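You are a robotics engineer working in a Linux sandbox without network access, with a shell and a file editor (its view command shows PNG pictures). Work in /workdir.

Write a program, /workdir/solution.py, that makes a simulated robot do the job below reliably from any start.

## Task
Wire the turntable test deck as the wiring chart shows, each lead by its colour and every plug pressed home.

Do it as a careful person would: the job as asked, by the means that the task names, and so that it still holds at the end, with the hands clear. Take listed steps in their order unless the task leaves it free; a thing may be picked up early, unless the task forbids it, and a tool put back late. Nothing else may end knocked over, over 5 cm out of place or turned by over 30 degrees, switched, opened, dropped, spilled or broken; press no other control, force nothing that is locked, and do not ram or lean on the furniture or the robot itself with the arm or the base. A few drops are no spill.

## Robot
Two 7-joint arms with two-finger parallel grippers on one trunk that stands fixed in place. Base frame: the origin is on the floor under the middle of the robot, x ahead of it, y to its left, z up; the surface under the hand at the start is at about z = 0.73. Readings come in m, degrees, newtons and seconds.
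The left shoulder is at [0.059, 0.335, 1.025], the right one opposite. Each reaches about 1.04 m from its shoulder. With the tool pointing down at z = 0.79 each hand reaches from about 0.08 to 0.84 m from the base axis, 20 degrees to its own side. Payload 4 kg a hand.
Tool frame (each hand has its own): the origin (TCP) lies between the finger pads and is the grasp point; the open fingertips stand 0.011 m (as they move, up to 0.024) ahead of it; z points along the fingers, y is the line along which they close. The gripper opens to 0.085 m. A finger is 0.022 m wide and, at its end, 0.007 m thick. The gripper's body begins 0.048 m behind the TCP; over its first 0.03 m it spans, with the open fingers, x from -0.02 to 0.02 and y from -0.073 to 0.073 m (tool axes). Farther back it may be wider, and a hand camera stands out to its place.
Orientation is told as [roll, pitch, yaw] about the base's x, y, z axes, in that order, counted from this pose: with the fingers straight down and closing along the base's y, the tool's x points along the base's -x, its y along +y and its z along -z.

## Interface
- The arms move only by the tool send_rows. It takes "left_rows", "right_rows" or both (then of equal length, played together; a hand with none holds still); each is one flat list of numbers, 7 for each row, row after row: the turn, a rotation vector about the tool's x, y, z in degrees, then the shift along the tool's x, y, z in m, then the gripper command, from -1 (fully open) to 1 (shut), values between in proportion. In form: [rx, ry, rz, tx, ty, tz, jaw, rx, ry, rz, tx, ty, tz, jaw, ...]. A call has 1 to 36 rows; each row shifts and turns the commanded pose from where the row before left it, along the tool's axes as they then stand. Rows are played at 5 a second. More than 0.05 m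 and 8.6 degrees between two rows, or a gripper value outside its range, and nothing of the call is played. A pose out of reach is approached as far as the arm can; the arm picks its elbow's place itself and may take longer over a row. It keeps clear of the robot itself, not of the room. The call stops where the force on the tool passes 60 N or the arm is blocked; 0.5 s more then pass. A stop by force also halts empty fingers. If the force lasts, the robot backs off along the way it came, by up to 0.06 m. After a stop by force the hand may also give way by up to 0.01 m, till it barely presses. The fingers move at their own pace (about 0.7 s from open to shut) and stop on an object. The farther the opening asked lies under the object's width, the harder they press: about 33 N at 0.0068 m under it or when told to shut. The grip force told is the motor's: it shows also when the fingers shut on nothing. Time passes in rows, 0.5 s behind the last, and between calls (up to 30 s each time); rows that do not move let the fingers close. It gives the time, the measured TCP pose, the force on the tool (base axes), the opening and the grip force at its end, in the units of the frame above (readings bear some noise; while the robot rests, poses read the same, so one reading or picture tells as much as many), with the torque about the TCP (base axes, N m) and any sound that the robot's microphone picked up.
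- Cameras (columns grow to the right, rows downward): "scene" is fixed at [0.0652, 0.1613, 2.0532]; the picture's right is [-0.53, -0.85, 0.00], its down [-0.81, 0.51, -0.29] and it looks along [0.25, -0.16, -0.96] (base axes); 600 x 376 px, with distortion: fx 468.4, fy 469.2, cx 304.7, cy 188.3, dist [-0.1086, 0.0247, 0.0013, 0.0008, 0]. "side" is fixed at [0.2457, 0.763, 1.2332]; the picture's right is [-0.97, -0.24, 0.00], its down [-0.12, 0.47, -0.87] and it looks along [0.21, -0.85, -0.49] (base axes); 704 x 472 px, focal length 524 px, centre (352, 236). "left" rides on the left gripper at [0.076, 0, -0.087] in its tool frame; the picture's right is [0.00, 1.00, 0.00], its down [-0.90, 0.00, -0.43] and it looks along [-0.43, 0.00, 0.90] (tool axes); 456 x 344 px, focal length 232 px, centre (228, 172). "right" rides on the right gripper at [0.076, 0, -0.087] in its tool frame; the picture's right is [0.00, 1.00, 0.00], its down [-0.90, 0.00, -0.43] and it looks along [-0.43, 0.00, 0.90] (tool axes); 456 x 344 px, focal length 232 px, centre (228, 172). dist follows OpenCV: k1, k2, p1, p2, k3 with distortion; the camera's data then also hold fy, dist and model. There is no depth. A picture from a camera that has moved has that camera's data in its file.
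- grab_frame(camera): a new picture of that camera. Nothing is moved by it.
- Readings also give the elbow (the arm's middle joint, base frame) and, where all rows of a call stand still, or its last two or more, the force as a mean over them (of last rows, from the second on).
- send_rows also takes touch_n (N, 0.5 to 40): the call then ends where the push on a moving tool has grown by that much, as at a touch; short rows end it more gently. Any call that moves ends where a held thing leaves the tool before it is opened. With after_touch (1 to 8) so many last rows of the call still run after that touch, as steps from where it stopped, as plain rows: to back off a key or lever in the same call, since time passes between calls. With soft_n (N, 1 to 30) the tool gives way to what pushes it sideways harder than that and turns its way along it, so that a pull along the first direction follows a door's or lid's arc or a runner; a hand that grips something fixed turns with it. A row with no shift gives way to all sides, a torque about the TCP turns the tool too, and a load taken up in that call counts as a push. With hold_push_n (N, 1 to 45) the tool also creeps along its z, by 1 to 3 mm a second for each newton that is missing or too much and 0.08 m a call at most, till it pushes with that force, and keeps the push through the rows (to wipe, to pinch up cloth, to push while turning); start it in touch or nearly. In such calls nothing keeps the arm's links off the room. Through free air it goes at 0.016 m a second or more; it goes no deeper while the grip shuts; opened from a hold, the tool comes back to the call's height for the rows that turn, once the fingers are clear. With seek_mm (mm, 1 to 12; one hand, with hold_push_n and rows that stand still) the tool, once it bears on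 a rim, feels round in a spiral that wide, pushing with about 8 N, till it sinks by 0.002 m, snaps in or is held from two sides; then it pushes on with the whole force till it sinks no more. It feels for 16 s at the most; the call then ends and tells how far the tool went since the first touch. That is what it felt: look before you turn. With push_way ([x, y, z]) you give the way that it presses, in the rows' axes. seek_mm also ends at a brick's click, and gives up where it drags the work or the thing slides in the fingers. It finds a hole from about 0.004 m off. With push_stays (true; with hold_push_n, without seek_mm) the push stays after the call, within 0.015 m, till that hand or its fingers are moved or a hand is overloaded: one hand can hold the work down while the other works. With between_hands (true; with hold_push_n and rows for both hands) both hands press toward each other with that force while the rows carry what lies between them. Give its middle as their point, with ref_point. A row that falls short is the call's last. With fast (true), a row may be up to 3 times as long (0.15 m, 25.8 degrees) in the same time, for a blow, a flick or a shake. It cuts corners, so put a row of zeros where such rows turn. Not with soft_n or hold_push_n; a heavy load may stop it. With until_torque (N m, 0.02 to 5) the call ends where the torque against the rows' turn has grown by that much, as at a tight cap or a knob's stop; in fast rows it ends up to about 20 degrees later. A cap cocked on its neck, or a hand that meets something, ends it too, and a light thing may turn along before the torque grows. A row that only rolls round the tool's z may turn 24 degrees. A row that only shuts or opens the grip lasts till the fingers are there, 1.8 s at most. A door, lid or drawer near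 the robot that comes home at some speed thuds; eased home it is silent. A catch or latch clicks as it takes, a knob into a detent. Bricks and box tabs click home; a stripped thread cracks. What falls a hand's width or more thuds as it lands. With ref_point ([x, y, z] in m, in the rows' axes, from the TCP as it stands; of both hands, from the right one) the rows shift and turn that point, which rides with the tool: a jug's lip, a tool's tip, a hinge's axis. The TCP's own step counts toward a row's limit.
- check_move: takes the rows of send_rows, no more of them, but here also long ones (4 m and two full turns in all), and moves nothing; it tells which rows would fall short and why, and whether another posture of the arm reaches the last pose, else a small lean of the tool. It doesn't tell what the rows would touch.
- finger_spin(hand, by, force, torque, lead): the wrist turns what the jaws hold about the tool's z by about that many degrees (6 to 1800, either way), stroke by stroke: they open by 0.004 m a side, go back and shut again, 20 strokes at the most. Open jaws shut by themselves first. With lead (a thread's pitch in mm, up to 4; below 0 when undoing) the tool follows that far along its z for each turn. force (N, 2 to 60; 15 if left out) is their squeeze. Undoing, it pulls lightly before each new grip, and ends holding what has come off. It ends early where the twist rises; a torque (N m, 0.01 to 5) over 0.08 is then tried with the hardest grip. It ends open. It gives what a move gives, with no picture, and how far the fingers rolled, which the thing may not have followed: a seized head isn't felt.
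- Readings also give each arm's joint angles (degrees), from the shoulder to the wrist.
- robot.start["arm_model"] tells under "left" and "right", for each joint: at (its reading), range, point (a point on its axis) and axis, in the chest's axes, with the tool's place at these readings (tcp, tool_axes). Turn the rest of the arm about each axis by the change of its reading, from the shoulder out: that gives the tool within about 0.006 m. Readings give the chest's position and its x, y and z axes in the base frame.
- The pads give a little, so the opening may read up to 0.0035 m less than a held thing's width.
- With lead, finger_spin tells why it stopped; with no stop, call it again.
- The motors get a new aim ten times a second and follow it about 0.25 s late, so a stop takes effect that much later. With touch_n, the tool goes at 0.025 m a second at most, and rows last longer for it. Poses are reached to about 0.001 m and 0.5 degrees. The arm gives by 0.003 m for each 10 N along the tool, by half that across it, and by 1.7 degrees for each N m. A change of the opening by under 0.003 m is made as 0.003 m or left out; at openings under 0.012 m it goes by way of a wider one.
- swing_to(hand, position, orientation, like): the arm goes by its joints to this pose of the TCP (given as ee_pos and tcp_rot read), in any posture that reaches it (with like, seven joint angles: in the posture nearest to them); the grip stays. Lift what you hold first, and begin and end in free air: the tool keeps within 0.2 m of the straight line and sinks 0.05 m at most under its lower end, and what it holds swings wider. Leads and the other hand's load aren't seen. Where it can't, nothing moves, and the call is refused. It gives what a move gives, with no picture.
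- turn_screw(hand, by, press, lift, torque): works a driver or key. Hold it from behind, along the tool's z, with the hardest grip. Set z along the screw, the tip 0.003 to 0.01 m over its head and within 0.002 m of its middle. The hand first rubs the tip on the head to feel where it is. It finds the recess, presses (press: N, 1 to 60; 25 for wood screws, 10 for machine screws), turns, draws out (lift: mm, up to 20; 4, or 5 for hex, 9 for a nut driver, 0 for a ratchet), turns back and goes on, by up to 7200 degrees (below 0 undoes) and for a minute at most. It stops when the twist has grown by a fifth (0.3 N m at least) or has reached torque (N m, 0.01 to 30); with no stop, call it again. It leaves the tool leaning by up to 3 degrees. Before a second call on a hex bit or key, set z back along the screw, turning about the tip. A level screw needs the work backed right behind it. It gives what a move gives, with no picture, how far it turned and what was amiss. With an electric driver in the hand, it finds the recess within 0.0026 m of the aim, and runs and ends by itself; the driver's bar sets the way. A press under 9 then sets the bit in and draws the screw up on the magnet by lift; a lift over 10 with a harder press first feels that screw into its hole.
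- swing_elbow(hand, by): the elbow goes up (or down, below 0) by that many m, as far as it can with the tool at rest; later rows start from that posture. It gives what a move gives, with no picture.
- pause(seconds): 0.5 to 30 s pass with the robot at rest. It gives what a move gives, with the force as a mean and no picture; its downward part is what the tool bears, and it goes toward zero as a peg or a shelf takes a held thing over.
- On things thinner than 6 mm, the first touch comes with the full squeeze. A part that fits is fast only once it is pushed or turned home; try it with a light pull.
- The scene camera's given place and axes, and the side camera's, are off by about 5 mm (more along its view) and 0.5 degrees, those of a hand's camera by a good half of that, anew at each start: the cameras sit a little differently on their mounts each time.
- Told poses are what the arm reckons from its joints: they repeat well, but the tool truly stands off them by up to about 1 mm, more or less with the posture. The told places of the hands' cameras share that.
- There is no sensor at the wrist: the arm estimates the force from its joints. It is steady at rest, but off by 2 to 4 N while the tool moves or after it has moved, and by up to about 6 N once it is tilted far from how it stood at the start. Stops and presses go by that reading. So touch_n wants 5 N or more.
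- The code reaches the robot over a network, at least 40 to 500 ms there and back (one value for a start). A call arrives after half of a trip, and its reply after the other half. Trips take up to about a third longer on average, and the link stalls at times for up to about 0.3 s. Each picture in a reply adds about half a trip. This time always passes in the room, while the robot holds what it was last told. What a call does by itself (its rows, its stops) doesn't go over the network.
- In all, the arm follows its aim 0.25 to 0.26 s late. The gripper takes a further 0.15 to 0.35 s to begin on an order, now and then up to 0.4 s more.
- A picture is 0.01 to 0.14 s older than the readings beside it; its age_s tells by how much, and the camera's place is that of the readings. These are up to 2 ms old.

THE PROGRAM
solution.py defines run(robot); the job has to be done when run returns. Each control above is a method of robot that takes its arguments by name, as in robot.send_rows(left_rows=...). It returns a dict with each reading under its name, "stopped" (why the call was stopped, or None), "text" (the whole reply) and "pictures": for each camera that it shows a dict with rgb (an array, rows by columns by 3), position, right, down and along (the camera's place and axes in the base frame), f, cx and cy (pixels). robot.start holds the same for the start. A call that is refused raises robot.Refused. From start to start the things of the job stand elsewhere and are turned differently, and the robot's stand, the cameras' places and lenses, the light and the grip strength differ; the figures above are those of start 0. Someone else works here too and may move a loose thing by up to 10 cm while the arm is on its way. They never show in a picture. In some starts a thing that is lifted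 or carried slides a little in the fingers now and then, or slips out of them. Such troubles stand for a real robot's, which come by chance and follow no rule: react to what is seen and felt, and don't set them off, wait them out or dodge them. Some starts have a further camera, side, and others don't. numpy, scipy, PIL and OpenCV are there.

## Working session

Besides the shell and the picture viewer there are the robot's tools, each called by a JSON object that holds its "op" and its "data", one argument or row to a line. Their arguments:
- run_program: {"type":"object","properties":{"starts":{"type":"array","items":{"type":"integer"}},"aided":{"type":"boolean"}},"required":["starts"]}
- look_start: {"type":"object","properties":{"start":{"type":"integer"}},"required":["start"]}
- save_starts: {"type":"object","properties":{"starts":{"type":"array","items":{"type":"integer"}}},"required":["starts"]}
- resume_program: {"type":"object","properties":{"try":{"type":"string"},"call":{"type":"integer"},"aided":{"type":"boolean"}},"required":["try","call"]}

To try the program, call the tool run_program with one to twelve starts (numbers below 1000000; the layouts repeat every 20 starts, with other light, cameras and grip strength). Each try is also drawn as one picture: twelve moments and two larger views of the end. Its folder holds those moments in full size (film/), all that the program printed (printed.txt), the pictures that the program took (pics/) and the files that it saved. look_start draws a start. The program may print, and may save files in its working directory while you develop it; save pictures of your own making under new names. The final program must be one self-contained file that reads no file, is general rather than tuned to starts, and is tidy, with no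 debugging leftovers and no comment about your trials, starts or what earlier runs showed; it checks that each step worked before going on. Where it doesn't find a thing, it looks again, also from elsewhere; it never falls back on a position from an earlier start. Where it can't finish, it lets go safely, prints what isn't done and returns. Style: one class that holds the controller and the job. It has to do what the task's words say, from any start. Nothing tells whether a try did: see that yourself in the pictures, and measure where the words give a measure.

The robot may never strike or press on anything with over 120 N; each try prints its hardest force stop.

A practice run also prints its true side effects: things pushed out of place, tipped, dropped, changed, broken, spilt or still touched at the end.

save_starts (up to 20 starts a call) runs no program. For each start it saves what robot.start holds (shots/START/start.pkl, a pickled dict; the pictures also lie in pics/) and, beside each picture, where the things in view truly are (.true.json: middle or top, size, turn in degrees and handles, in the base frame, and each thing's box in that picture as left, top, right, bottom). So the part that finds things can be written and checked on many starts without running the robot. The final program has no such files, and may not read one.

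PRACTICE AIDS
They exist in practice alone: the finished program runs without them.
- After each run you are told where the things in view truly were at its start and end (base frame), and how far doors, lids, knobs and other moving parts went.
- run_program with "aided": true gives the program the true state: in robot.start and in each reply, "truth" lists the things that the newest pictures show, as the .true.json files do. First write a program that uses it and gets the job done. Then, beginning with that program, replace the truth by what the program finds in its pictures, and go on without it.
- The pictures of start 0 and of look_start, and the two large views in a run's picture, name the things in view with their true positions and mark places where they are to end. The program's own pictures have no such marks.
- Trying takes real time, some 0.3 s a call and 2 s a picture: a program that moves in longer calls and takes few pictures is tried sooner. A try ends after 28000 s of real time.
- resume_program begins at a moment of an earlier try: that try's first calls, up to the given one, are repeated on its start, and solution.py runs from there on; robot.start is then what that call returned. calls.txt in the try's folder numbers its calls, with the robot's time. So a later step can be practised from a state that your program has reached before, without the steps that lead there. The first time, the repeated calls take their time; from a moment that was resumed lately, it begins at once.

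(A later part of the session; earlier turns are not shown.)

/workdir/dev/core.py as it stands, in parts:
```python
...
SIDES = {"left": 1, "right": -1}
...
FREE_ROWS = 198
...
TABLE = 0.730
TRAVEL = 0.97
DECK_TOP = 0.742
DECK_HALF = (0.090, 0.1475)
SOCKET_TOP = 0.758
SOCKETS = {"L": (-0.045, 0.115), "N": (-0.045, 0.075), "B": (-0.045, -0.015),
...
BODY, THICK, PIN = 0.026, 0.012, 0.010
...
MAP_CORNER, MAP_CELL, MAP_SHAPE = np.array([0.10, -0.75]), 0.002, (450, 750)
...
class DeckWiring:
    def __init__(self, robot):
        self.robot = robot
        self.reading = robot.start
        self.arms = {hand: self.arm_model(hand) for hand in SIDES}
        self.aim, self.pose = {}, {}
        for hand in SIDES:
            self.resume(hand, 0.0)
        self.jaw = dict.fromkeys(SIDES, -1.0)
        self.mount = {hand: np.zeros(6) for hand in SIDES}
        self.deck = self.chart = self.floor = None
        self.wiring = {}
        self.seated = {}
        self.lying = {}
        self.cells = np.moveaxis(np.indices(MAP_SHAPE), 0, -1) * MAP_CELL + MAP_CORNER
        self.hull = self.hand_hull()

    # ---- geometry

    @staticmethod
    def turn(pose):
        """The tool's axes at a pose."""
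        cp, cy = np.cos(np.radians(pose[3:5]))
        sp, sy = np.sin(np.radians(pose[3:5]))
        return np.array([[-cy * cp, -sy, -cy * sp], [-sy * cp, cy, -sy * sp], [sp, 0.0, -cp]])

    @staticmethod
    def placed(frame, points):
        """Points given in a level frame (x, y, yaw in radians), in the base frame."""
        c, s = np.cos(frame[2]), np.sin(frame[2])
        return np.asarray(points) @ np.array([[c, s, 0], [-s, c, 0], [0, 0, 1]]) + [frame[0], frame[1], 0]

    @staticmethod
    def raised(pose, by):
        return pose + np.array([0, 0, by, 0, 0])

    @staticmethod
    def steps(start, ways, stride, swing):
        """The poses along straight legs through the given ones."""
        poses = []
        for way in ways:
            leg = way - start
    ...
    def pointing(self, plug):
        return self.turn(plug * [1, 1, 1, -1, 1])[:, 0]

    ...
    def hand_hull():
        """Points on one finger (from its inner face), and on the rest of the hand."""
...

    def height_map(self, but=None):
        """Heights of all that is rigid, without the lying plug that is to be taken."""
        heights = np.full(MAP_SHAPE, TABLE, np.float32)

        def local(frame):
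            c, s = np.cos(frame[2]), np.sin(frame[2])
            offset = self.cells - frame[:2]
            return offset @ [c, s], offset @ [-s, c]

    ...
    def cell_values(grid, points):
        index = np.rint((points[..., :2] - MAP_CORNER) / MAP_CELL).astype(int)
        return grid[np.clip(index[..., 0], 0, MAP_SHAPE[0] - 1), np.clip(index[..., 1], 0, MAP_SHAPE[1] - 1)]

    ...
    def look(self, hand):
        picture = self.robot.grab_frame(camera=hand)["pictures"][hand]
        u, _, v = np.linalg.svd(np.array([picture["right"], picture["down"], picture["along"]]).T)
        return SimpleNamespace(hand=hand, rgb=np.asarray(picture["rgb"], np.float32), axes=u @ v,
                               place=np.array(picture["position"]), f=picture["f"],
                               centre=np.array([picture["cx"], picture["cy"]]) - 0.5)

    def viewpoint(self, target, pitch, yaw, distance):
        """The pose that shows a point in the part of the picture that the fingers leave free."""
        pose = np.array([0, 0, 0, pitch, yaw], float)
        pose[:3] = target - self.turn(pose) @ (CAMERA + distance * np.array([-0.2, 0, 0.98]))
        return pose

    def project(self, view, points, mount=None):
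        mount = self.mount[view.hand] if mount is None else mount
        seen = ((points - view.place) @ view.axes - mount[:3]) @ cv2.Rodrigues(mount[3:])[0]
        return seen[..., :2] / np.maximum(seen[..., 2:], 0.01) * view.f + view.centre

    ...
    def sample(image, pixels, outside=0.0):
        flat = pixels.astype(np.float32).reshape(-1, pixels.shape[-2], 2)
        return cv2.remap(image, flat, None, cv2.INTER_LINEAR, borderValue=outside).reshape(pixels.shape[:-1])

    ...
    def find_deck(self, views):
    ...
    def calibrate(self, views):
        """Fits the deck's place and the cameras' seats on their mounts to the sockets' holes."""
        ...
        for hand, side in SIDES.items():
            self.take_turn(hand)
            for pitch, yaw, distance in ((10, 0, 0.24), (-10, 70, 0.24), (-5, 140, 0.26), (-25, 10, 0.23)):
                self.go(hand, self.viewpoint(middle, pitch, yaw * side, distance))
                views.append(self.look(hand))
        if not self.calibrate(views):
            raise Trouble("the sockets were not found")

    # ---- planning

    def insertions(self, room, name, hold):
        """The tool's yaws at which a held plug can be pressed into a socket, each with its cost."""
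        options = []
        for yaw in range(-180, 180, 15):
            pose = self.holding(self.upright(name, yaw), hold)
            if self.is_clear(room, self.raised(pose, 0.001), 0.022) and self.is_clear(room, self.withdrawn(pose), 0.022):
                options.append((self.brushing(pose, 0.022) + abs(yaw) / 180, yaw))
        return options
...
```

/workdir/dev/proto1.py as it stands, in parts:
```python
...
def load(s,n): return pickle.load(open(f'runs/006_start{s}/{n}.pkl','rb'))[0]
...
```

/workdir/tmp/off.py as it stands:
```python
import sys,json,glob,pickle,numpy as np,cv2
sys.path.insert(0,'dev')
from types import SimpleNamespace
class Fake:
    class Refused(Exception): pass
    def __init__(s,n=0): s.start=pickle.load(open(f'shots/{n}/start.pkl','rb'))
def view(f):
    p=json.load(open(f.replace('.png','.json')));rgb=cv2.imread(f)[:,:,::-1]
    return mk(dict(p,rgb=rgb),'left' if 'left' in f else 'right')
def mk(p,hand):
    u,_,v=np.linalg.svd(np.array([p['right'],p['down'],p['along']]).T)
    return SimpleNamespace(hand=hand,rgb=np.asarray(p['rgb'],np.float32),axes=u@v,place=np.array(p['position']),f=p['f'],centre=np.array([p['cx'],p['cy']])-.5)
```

View /workdir/tmp/a.png

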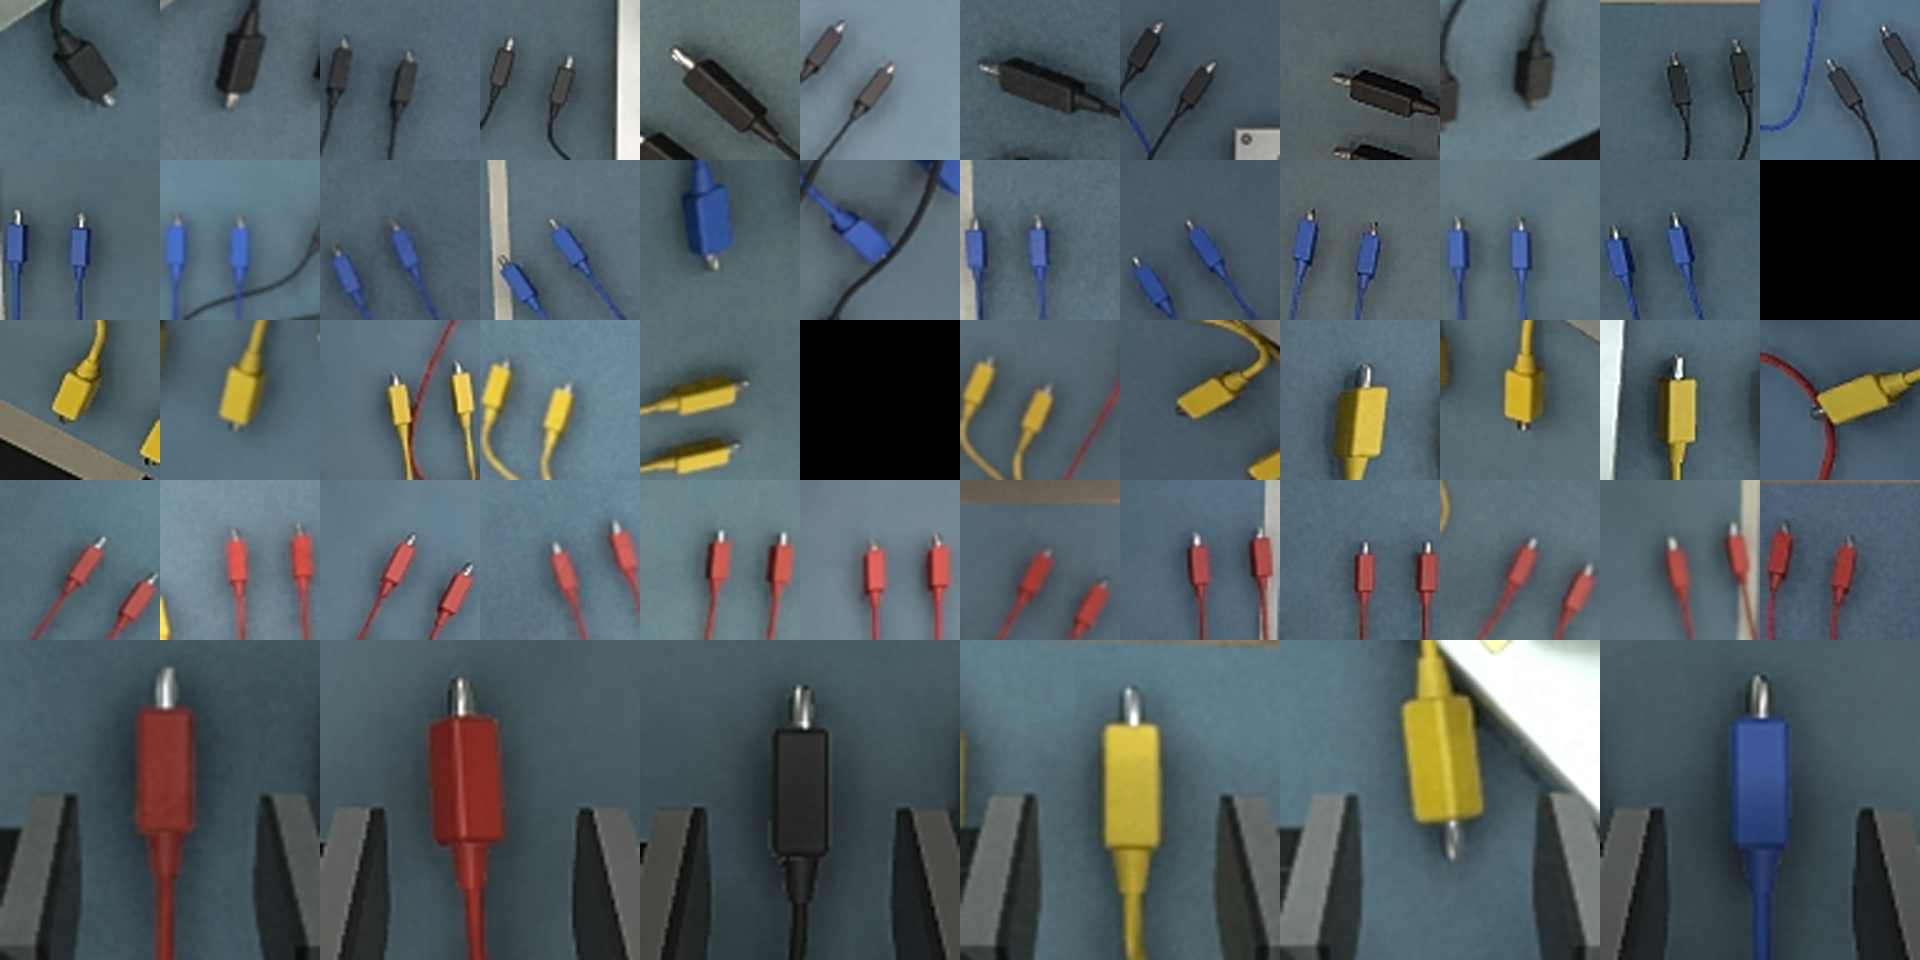

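```bash
cd /workdir; python - <<'E'
s=open('dev/core.py').read()
s=s.replace('''        return SimpleNamespace(hand=hand, rgb=np.asarray(picture["rgb"], np.float32), axes=u @ v,
                               place=np.array(picture["position"]), f=picture["f"],
                               centre=np.array([picture["cx"], picture["cy"]]) - 0.5)
''','''        return SimpleNamespace(hand=hand, rgb=np.asarray(picture["rgb"], np.float32), axes=u @ v,
                               place=np.array(picture["position"]), f=picture["f"], tints=None,
                               centre=np.array([picture["cx"], picture["cy"]]) - 0.5,
                               gap=self.reading[f"{hand}_finger_gap"])

    @staticmethod
    def unhidden(view):
        """1 for the pixels that the fingers leave free, else 0."""
        rows, columns = np.indices(view.rgb.shape[:2])
        between = abs(columns - view.centre[0]) < view.f * (view.gap / 2 - 0.002) / 0.135
        return ((rows < FREE_ROWS) | (between & (rows < 300))).astype(np.float32)
''')
s=s.replace('''    # ---- planning
''','''    # ---- the plugs

    def tints(self, view):
        """How much each pixel shows each lead's colour, judged against the bench's own colour."""
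        if view.tints is None:
            def ramp(values, none, full):
                return np.clip((values - none) / (full - none), 0, 1)

            free = self.unhidden(view)
            logs = np.log(view.rgb + 6)
            pixels = self.project(view, self.bench[None])
            seen = self.sample(free, pixels)[0] > 0.99
            if seen.sum() > 40:
                self.bench_colour[view.hand] = np.median(logs[tuple(np.rint(pixels[0, seen, ::-1].T).astype(int))], 0)
            red, green, blue = np.moveaxis(logs - self.bench_colour[view.hand], -1, 0)
            warm, cool = red - green, blue - green
            bare = (free * (np.hypot(warm, cool) < 0.1) * (abs(blue) < 0.55)).astype(np.float32)
            shade = cv2.GaussianBlur(bare * blue, (0, 0), 14) / (cv2.GaussianBlur(bare, (0, 0), 14) + 0.01)
            tints = {"red": ramp(warm, 0.3, 0.75) * ramp(cool, -0.75, -0.45),
                     "yellow": ramp(cool, -0.3, -0.8) * ramp(warm, 0.75, 0.55),
                     "blue": ramp(cool - warm, 0.1, 0.42),
                     "black": ramp(blue - shade, -0.17, -0.55) * ramp(warm, 0.5, 0.35) * ramp(cool, -0.55, -0.35)
                     * ramp(cool - warm, 0.25, 0.1)}
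            view.tints = {colour: (tint * free).astype(np.float32) for colour, tint in tints.items()}
        return view.tints

    def top_view(self, views, colour, level):
        """The map of a colour on a level plane, as the pictures together show it."""
        points = np.dstack([self.cells, np.full(MAP_SHAPE, level)])
        total, weight = np.zeros(MAP_SHAPE), np.full(MAP_SHAPE, 1e-9)
        for view in views:
            pixels = self.project(view, points)
            rays = points - view.place
            sharpness = self.sample(self.unhidden(view), pixels) * (rays[..., 2] / np.sum(rays ** 2, -1)) ** 4
            total += sharpness * self.sample(self.tints(view)[colour], pixels)
            weight += sharpness
        return (total / weight).astype(np.float32)

    def plug_shapes(self, top, level):
        """The places where a colour's map has the outline of a plug, the likeliest first."""
        x, y = np.mgrid[-17:18, -17:18] * MAP_CELL
        scores = []
        for yaw in np.radians(np.arange(0, 360, 15)):
            back, side = x * np.cos(yaw) + y * np.sin(yaw), abs(y * np.cos(yaw) - x * np.sin(yaw))
            body = (abs(back) < 0.012) & (side < 0.0055)
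            tail = (back > 0.015) & (back < 0.032) & (side < 0.002)
            flanks = (back > -0.02) & (back < 0.026) & (side > 0.0105) & (side < 0.015)
            front = (back > -0.028) & (back < -0.018) & (side < 0.006)
            kernel = sum(weight * part / part.sum() for weight, part in ((0.85, body), (0.25, tail), (-0.9, flanks), (-0.3, front)))
            scores.append(cv2.filter2D(top, -1, kernel.astype(np.float32)))
        best, way = np.max(scores, 0), np.argmax(scores, 0)
        peaks = np.argwhere((best > 0.45) & (best == cv2.dilate(best, np.ones((9, 9)))))
        return sorted(((best[i, j], np.array([*self.cells[i, j], level, 0, way[i, j] * 15.0])) for i, j in peaks),
                      key=lambda shape: -shape[0])

    def plug_parts(self, plug, roll):
        """The corners of a plug's body and of the cone behind it."""
        axes = self.turn(plug * [1, 1, 1, -1, 1]) @ cv2.Rodrigues(np.radians([roll, 0.0, 0.0]))[0]
        return [part @ axes.T + plug[:3] for part in self.plug_model]

    def outline(self, view, parts, pixels):
        """How much of each pixel the convex parts cover."""
        outside = np.inf
        for part in parts:
            corners = self.project(view, part)
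            corners = corners[cv2.convexHull(corners.astype(np.float32), returnPoints=False).ravel()]
            normals = (np.roll(corners, -1, 0) - corners) @ [[0, -1], [1, 0]]
            normals /= np.linalg.norm(normals, axis=1, keepdims=True) + 1e-9
            outside = np.minimum(outside, np.max(pixels @ normals.T - np.sum(normals * corners, 1), 1))
        return 0.5 - 0.5 * np.tanh(outside / 1.1)

    def fit_plug(self, views, colour, guess, doubt):
        """The plug whose outline suits the pictures best, and how well it does, from 0 to 1."""
        windows = []
        for view in views:
            middle = self.project(view, guess[:3] - 0.005 * self.pointing(guess))
            reach = view.f * 0.030 / ((guess[:3] - view.place) @ view.axes[:, 2])
            rows, columns = np.nonzero(self.unhidden(view))
            near = np.hypot(columns - middle[0], rows - middle[1]) < reach
            if near.sum() > 1.5 * reach ** 2:
                windows.append((view, np.stack([columns[near], rows[near]], 1), self.tints(view)[colour][rows[near], columns[near]]))
        if not windows:
            return guess, 0.0

        def covers(x):
            parts = self.plug_parts(x[:5], x[5])
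            return np.concatenate([self.outline(view, parts, pixels) for view, pixels, _ in windows])

        shown = np.concatenate([tint for _, _, tint in windows])
        doubt = np.array([0.02, 0.02, doubt[0], doubt[1], 60, 90]) 
        fits = [least_squares(lambda x: np.r_[covers(x) - shown, (x - np.r_[guess, 0]) / doubt], np.r_[guess, roll],
                              x_scale=[0.001, 0.001, 0.001, 3, 3, 10], max_nfev=25, ftol=1e-3) for roll in (-20, 20)]
        x = min(fits, key=lambda fit: fit.cost).x
        cover = covers(x)
        parts = self.plug_parts(x[:5], x[5])
        grown = [x[:3] + (parts[0] - x[:3]) * 1.45]
        rim = np.concatenate([self.outline(view, grown, pixels) for view, pixels, _ in windows])
        rim = np.maximum(rim - cover, 0) ** 2
        self.fitted_roll = x[5]
        return x[:5], float(cover ** 2 @ shown / (cover @ cover + 1e-6) - rim @ shown / (rim.sum() + 1e-6))

    # ---- planning
''')
s=s.replace('''        self.hull = self.hand_hull()
''','''        self.hull = self.hand_hull()
        self.plug_model = self.plug_hull()
        self.bench, self.bench_colour = None, {}
''')
s=s.replace('''    def height_map(self''','''    @staticmethod
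    def plug_hull():
        """The corners of a plug's body and cone, with x towards its pin."""
        body = [(x * BODY / 2, y * THICK / 2, z * THICK / 2) for x in (-1, 1) for y in (-1, 1) for z in (-1, 1)]
        cone = [(x, radius * np.cos(angle), radius * np.sin(angle)) for x, radius in ((-0.012, 0.004), (-0.026, 0.002))
                for angle in np.radians(range(0, 360, 45))]
        return np.array(body), np.array(cone)

    def map_bench(self):
        """Keeps a grid of points where the bench top is bare."""
        bare = (self.height_map().wide < TABLE + 0.001) & (self.cells[..., 0] > self.deck[0] - BENCH_EDGE + 0.01)
        points = self.cells[::6, ::6][bare[::6, ::6]]
        self.bench = np.c_[points, np.full(len(points), TABLE)]

    def height_map(self''')
s=s.replace("DECK_TOP = 0.742\n","DECK_TOP = 0.742\nBENCH_EDGE = 0.245\n")
open('dev/core.py','w').write(s)
s=open('tmp/off.py').read()
s=s.replace("f=p['f'],","f=p['f'],tints=None,gap=0.085,")
open('tmp/off.py','w').write(s)
E
cat > tmp/t3.py <<'E'
from off import *
from core import *
import time
DeckWiring.note=lambda s,*a: None
np.set_printoptions(suppress=True,precision=1,linewidth=200)
tops=[]
for s in range(12):
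    w=DeckWiring(Fake())
    L=lambda h,n: mk(pickle.load(open(f'runs/006_start{s}/{h}_{n}.pkl','rb'))[0],h)
    S=[L(h,'survey') for h in SIDES]
    w.deck,sc=w.find_deck(S)
    w.calibrate([L(h,f'c{i}') for h in SIDES for i in range(4)])
    T=pickle.load(open(f'runs/006_start{s}/left_survey.pkl','rb'))[2]+pickle.load(open(f'runs/006_start{s}/right_survey.pkl','rb'))[2]
    T0=json.load(open(glob.glob(f'shots/{s}/pics/*scene.true.json')[0]))['things']
    t=[t for t in T0 if t['name']=='wiring chart'][0];yaw=np.radians(t['yaw']+90)
    w.chart=np.array([t['centre'][0]-0.0965*np.cos(yaw),t['centre'][1]-0.0965*np.sin(yaw),yaw])
    w.map_bench();t0=time.time();img=np.zeros(MAP_SHAPE+(3,));out=[]
    room=w.height_map()
    for col,c in (('red',(0,0,255)),('yellow',(0,255,255)),('blue',(255,80,0)),('black',(255,255,255))):
        top=w.top_view(S,col,TABLE+.008);img+=top[...,None]*c
        sh=[x for x in w.plug_shapes(top,TABLE+.006) if w.cell_values(room.near,x[1][:3])<TABLE+.001 and x[1][0]>w.deck[0]-.245]
        o=[]
        for sc,g in sh[:4]:
            p,q=w.fit_plug(S,col,g,(.001,3))
            tr=[t for t in T if t['name']==col+' plug' and np.linalg.norm(np.array(t['centre'])-p[:3])<.015]
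            if tr:
                e=(p[:3]+.005*w.pointing(p)-tr[0]['centre'])*1e3
                o.append(f"{sc:.2f}/{q:.2f} e{np.linalg.norm(e[:2]):.1f} {(p[4]-tr[0]['yaw']-90+180)%360-180:.0f}")
            else: o.append(f"FP{sc:.2f}/{q:.2f}@{p[0]:.2f},{p[1]-w.deck[1]:.2f}")
        out.append(col[:3]+': '+'; '.join(o))
    print(s,' | '.join(out),round(time.time()-t0,1))
    tops.append(np.clip(img,0,255).astype('u1')[20:330,60:690][::-1,::-1])
cv2.imwrite('tmp/a.png',np.vstack([np.hstack(tops[i:i+3]) for i in range(0,12,3)]))
E
python tmp/t3.py
```

```text
0 red: 1.01/0.84 e1.6 -0; 1.01/0.84 e1.5 -0; FP0.73/0.16@0.52,0.60; FP0.72/0.12@0.52,0.47 | yel: 1.02/0.83 e1.9 1; 1.02/0.83 e2.1 0; FP0.55/0.22@0.35,-0.44; FP0.54/0.28@0.39,-0.44 | blu: 1.09/0.85 e0.7 2; 1.07/0.82 e0.8 1; FP0.74/0.50@0.41,-0.55; FP0.73/0.55@0.41,-0.56 | bla: 0.86/0.73 e1.4 1; 0.80/0.68 e1.7 -0; FP0.78/0.56@0.37,-0.58; FP0.73/0.43@0.36,-0.42 2.6
1 red: 1.07/0.84 e0.3 -0; 1.07/0.84 e1.1 -0; FP0.73/0.22@0.53,0.59; FP0.72/0.08@0.52,0.47 | yel: 0.94/0.79 e0.0 -0; 0.91/0.79 e0.2 -0; FP0.61/0.25@0.38,-0.44; FP0.59/0.32@0.35,-0.44 | blu: 1.10/0.83 e0.1 -1; 1.10/0.82 e1.2 1; 0.86/0.62 e14.4 -176; FP0.54/0.39@0.40,-0.21 | bla: FP1.10/0.69@0.52,0.64; FP1.03/0.70@0.42,0.64; 0.93/0.80 e0.5 -0; FP0.81/0.59@0.49,0.64 2.8
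2 red: 1.04/0.86 e1.0 -1; 1.03/0.85 e1.0 -1; FP0.83/0.45@0.49,0.56; FP0.72/0.10@0.34,0.53 | yel: 0.99/0.78 e1.0 1; 0.91/0.77 e1.4 -0; FP0.60/0.51@0.32,-0.59; FP0.59/0.26@0.33,-0.44 | blu: 1.05/0.81 e1.3 1; 1.02/0.81 e2.0 0; FP0.73/0.49@0.36,-0.55; FP0.72/0.54@0.36,-0.56 | bla: 0.90/0.78 e0.2 -0; 0.87/0.76 e0.5 -1; FP0.76/0.55@0.37,-0.56; FP0.74/0.40@0.32,-0.61 2.5
3 red: 0.99/0.80 e2.5 -1; 0.99/0.81 e2.3 -0; FP0.72/0.17@0.34,0.59; FP0.71/0.23@0.49,0.59 | yel: 0.95/0.79 e0.8 1; 0.94/0.80 e0.6 0; FP0.57/0.28@0.30,-0.44; FP0.57/0.24@0.34,-0.44 | blu: 1.05/0.84 e3.2 -0; 1.04/0.85 e1.6 0; FP0.71/0.53@0.36,-0.56; FP0.71/0.48@0.36,-0.55 | bla: FP0.76/0.47@0.35,0.45; FP0.72/0.52@0.37,-0.54; FP0.69/0.47@0.37,-0.56; 0.68/0.48 e0.3 0 2.8
4 red: 1.09/0.85 e1.8 -2; 1.08/0.84 e1.9 -1; FP0.73/0.12@0.54,0.50; FP0.72/0.14@0.52,0.47 | yel: 1.01/0.83 e1.8 -1; 1.01/0.82 e1.1 -1; FP0.62/0.44@0.37,-0.59; FP0.58/0.27@0.38,-0.44 | blu: 1.04/0.84 e0.8 1; 1.03/0.84 e0.8 0; FP0.59/0.36@0.51,-0.32; FP0.59/0.45@0.41,-0.56 | bla: FP1.04/0.53@0.45,-0.68; FP0.85/0.44@0.51,-0.68; FP0.82/0.53@0.37,-0.61; FP0.75/0.43@0.40,0.45 2.9
5 red: 1.10/0.86 e0.3 -1; 1.08/0.85 e0.4 -1; FP0.78/0.34@0.49,0.56; FP0.72/0.18@0.34,0.55 | yel: 0.98/0.82 e1.0 -1; 0.96/0.82 e1.4 -1; FP0.62/0.28@0.30,-0.44; FP0.62/0.51@0.32,-0.59 | blu: 1.05/0.86 e0.6 -1; 1.03/0.83 e0.7 1; FP0.71/0.52@0.36,-0.56; FP0.70/0.48@0.36,-0.55 | bla: 0.90/0.79 e0.4 -1; FP0.81/0.50@0.36,0.45; 0.80/0.74 e1.1 -1; FP0.78/0.45@0.32,-0.61 3.0
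6 red: 1.06/0.84 e3.5 -0; 1.05/0.84 e3.0 0; FP0.81/0.13@0.51,0.56; FP0.73/0.11@0.52,0.47 | yel: 0.93/0.80 e2.6 -1; 0.92/0.79 e2.3 1; FP0.69/0.55@0.37,-0.59; FP0.58/0.24@0.39,-0.44 | blu: 1.08/0.83 e2.3 1; 1.08/0.79 e1.4 0; FP0.70/0.47@0.41,-0.55; FP0.70/0.53@0.41,-0.56 | bla: 0.97/0.79 e1.7 1; 0.95/0.78 e2.9 -1; FP0.74/0.46@0.37,-0.60; FP0.74/0.47@0.41,0.45 2.9
7 red: 1.06/0.84 e2.2 -1; 1.06/0.84 e2.5 -2; FP0.72/0.10@0.34,0.58; FP0.70/0.22@0.50,0.59 | yel: 0.96/0.81 e2.2 -0; 0.94/0.81 e2.3 -0; FP0.53/0.22@0.34,-0.44; FP0.52/0.28@0.30,-0.44 | blu: 1.06/0.86 e2.4 -1; 1.05/0.86 e2.7 0; FP0.78/0.58@0.36,-0.56; FP0.77/0.53@0.36,-0.55 | bla: 1.03/0.83 e2.0 0; 0.93/0.76 e1.9 -0; FP0.74/0.48@0.36,0.45; FP0.74/0.54@0.37,-0.54 3.0
8 red: 1.10/0.85 e2.0 -1; 1.07/0.85 e1.3 -1; FP0.72/0.09@0.34,0.58; FP0.70/0.21@0.49,0.59 | yel: 0.97/0.73 e0.9 0; 0.91/0.74 e0.7 -0; FP0.60/0.16@0.30,-0.58; FP0.58/0.28@0.32,-0.58 | blu: 1.08/0.86 e0.3 -0; 1.05/0.87 e0.6 -0; FP0.75/0.49@0.36,-0.55; FP0.74/0.54@0.36,-0.56 | bla: 0.87/0.67 e1.3 0; 0.81/0.65 e0.7 -0; 0.70/0.53 e13.5 -174; FP0.70/0.47@0.37,-0.56 3.0
9 red: 1.01/0.81 e1.0 -1; 1.00/0.81 e1.0 -1; FP0.72/0.10@0.34,0.57; FP0.71/0.16@0.49,0.59 | yel: 0.93/0.82 e0.6 -0; 0.92/0.80 e0.9 -0; FP0.59/0.19@0.33,-0.44; FP0.57/0.29@0.30,-0.44 | blu: 1.10/0.84 e2.0 1; 1.10/0.86 e1.4 0; FP0.80/0.59@0.36,-0.56; FP0.79/0.53@0.36,-0.55 | bla: 0.95/0.82 e0.3 -0; 0.92/0.80 e0.1 0; FP0.73/0.53@0.37,-0.54; FP0.72/0.59@0.20,-0.14 2.6
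10 red: 1.02/0.82 e1.4 -1; 0.93/0.80 e1.4 -1; FP0.73/0.25@0.52,0.59; FP0.72/0.25@0.52,0.47 | yel: 0.99/0.76 e2.8 1; 0.96/0.75 e3.4 0; FP0.54/0.23@0.40,-0.44; FP0.54/0.30@0.43,-0.44 | blu: 1.07/0.84 e1.3 1; 1.07/0.83 e1.1 1; FP0.62/0.40@0.52,-0.30 | bla: FP1.07/0.61@0.52,0.64; FP0.99/0.62@0.47,0.64; 0.93/0.74 e1.5 1; 0.93/0.75 e1.1 1 2.8
11 red: 1.02/0.88 e1.5 0; 1.01/0.85 e1.3 1; FP0.71/0.27@0.34,0.59; FP0.71/0.27@0.49,0.59 | yel: 0.96/0.80 e1.7 -1; 0.95/0.81 e1.6 -1; FP0.51/0.23@0.34,-0.44; FP0.51/0.25@0.30,-0.44 | blu: 1.07/0.87 e2.0 0; 1.06/0.87 e2.3 0; FP0.56/0.36@0.29,-0.27; FP0.55/0.38@0.30,-0.23 | bla: FP1.06/0.64@0.51,0.64; FP1.00/0.61@0.36,0.64; 0.99/0.77 e1.1 0; 0.94/0.73 e1.1 0 2.7
```

View /workdir/tmp/a.png

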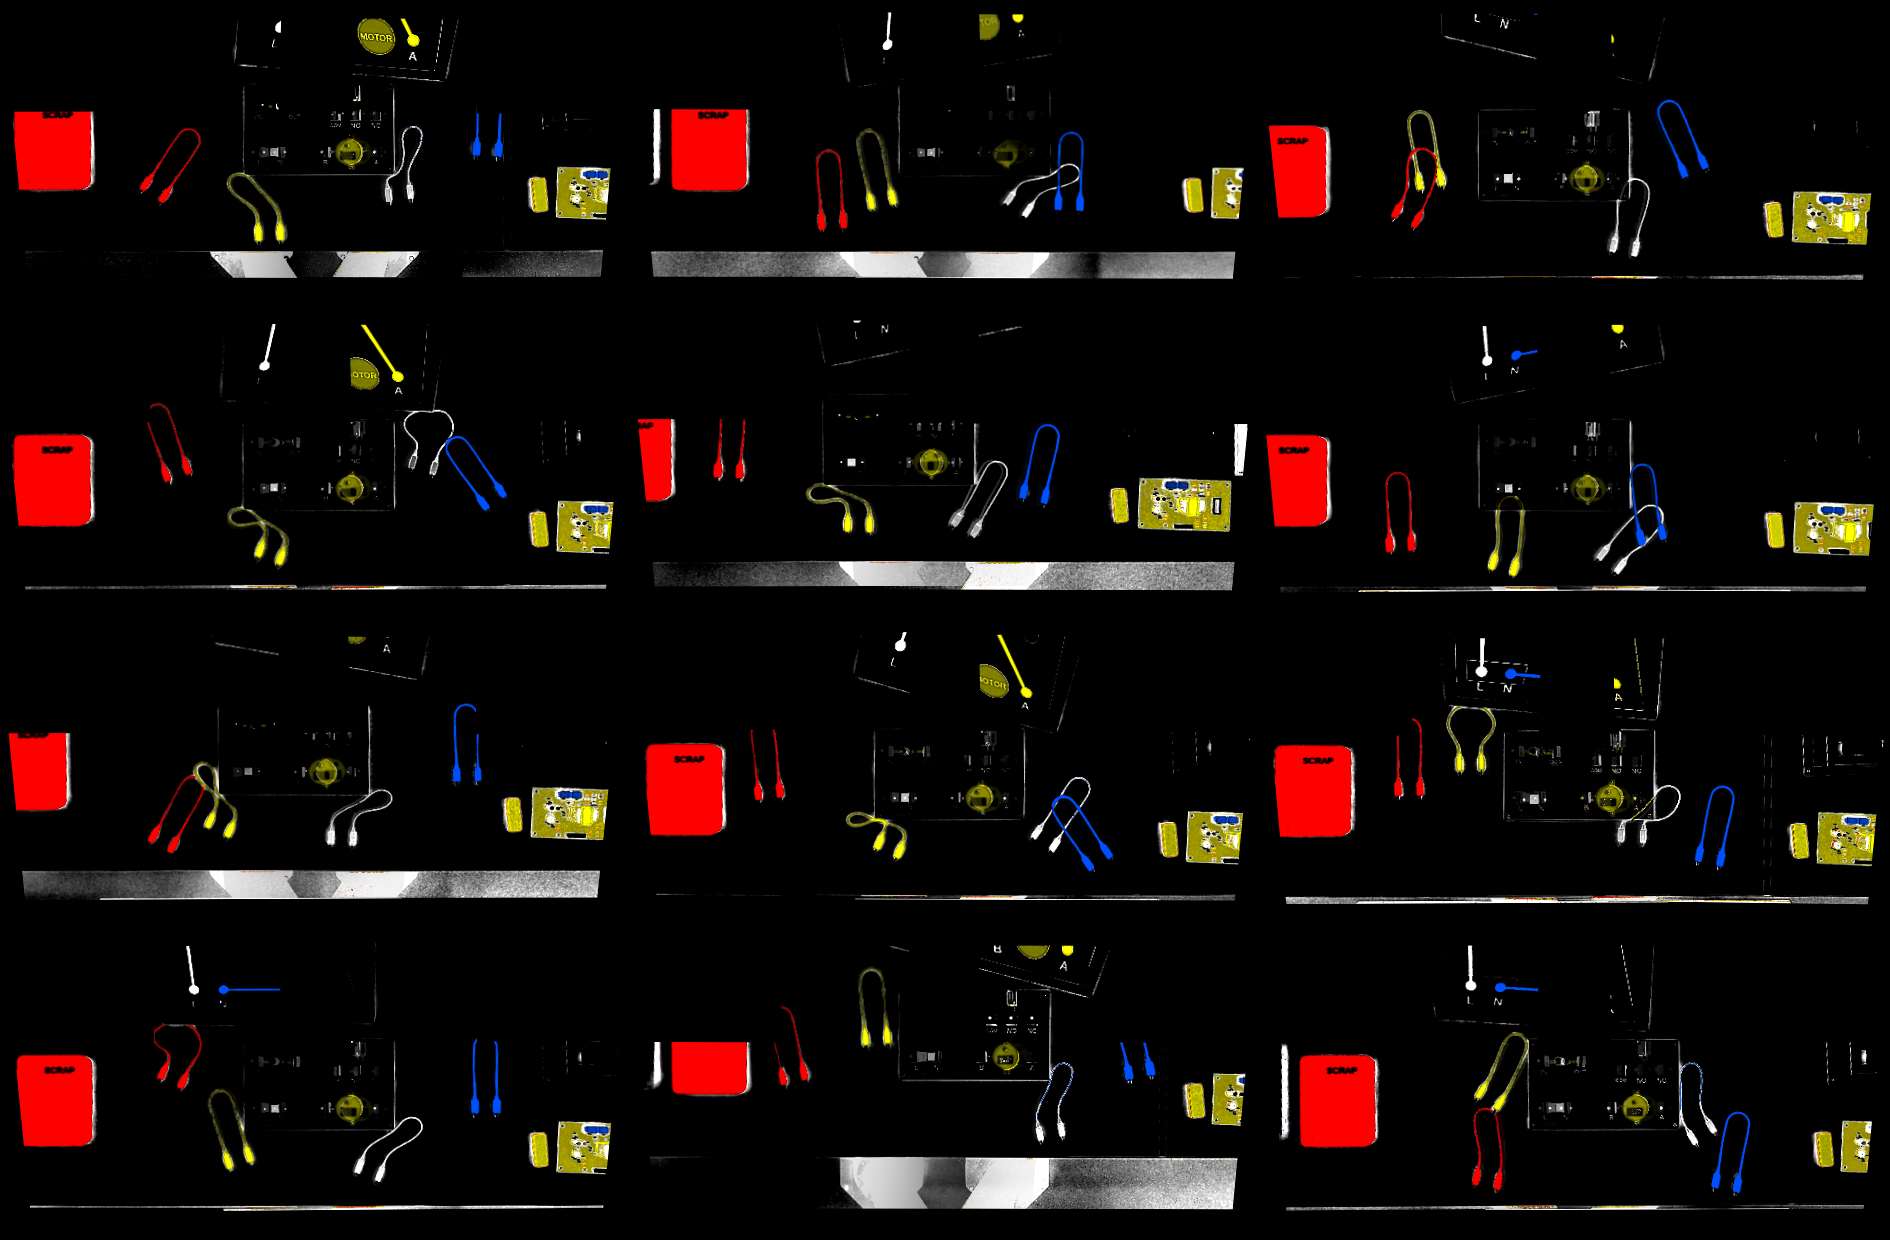

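```bash
cd /workdir; cat > tmp/t4.py <<'E'
from off import *
from core import *
DeckWiring.note=lambda s,*a: None
D=[]
for s in range(12):
    w=DeckWiring(Fake())
    L=lambda h,n: mk(pickle.load(open(f'runs/006_start{s}/{h}_{n}.pkl','rb'))[0],h)
    w.deck,sc=w.find_deck([L(h,'survey') for h in SIDES])
    w.calibrate([L(h,f'c{i}') for h in SIDES for i in range(4)])
    T0=json.load(open(glob.glob(f'shots/{s}/pics/*scene.true.json')[0]))['things']
    t=[t for t in T0 if t['name']=='wiring chart'][0];yaw=np.radians(t['yaw']+90)
    chart=np.array([t['centre'][0]-0.0965*np.cos(yaw),t['centre'][1]-0.0965*np.sin(yaw),yaw])
    D.append((w.deck,w.mount,chart,L('left','chart')))
pickle.dump(D,open('tmp/charts.pkl','wb'))
ims=[]
for deck,mount,chart,v in D[:6]:
    w.mount=mount
    t,y=np.mgrid[320:-10:-1,230:-230:-1]*.001
    c,s=np.array([.16,.265])/np.hypot(.16,.265)
    P=w.placed(chart,np.stack([t*c,y,TABLE+t*s],-1))
    im=cv2.remap(v.rgb,w.project(v,P).astype('f4'),None,cv2.INTER_CUBIC).clip(0,255).astype('u1')[:,:,::-1].copy()
    for k in range(0,461,50): cv2.line(im,(30+k,0),(30+k,6),(0,0,255))
    for k in range(0,321,50): cv2.line(im,(0,320-k),(6,320-k),(0,0,255))
    ims.append(im);print(np.round(chart,3),np.round(deck,3))
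cv2.imwrite('tmp/a.png',np.vstack([np.hstack(ims[:3]),np.hstack(ims[3:])]))
E
python tmp/t4.py
```

```text
[ 0.615 -0.052 -0.087] [ 0.499 -0.01   0.003]
[ 0.622 -0.021  0.175] [ 0.498 -0.06   0.002]
[ 0.643  0.059 -0.244] [0.449 0.041 0.003]
[ 0.569 -0.028 -0.052] [ 0.449 -0.01   0.006]
[0.694 0.028 0.209] [0.499 0.09  0.004]
[0.616 0.031 0.192] [0.449 0.04  0.001]
```

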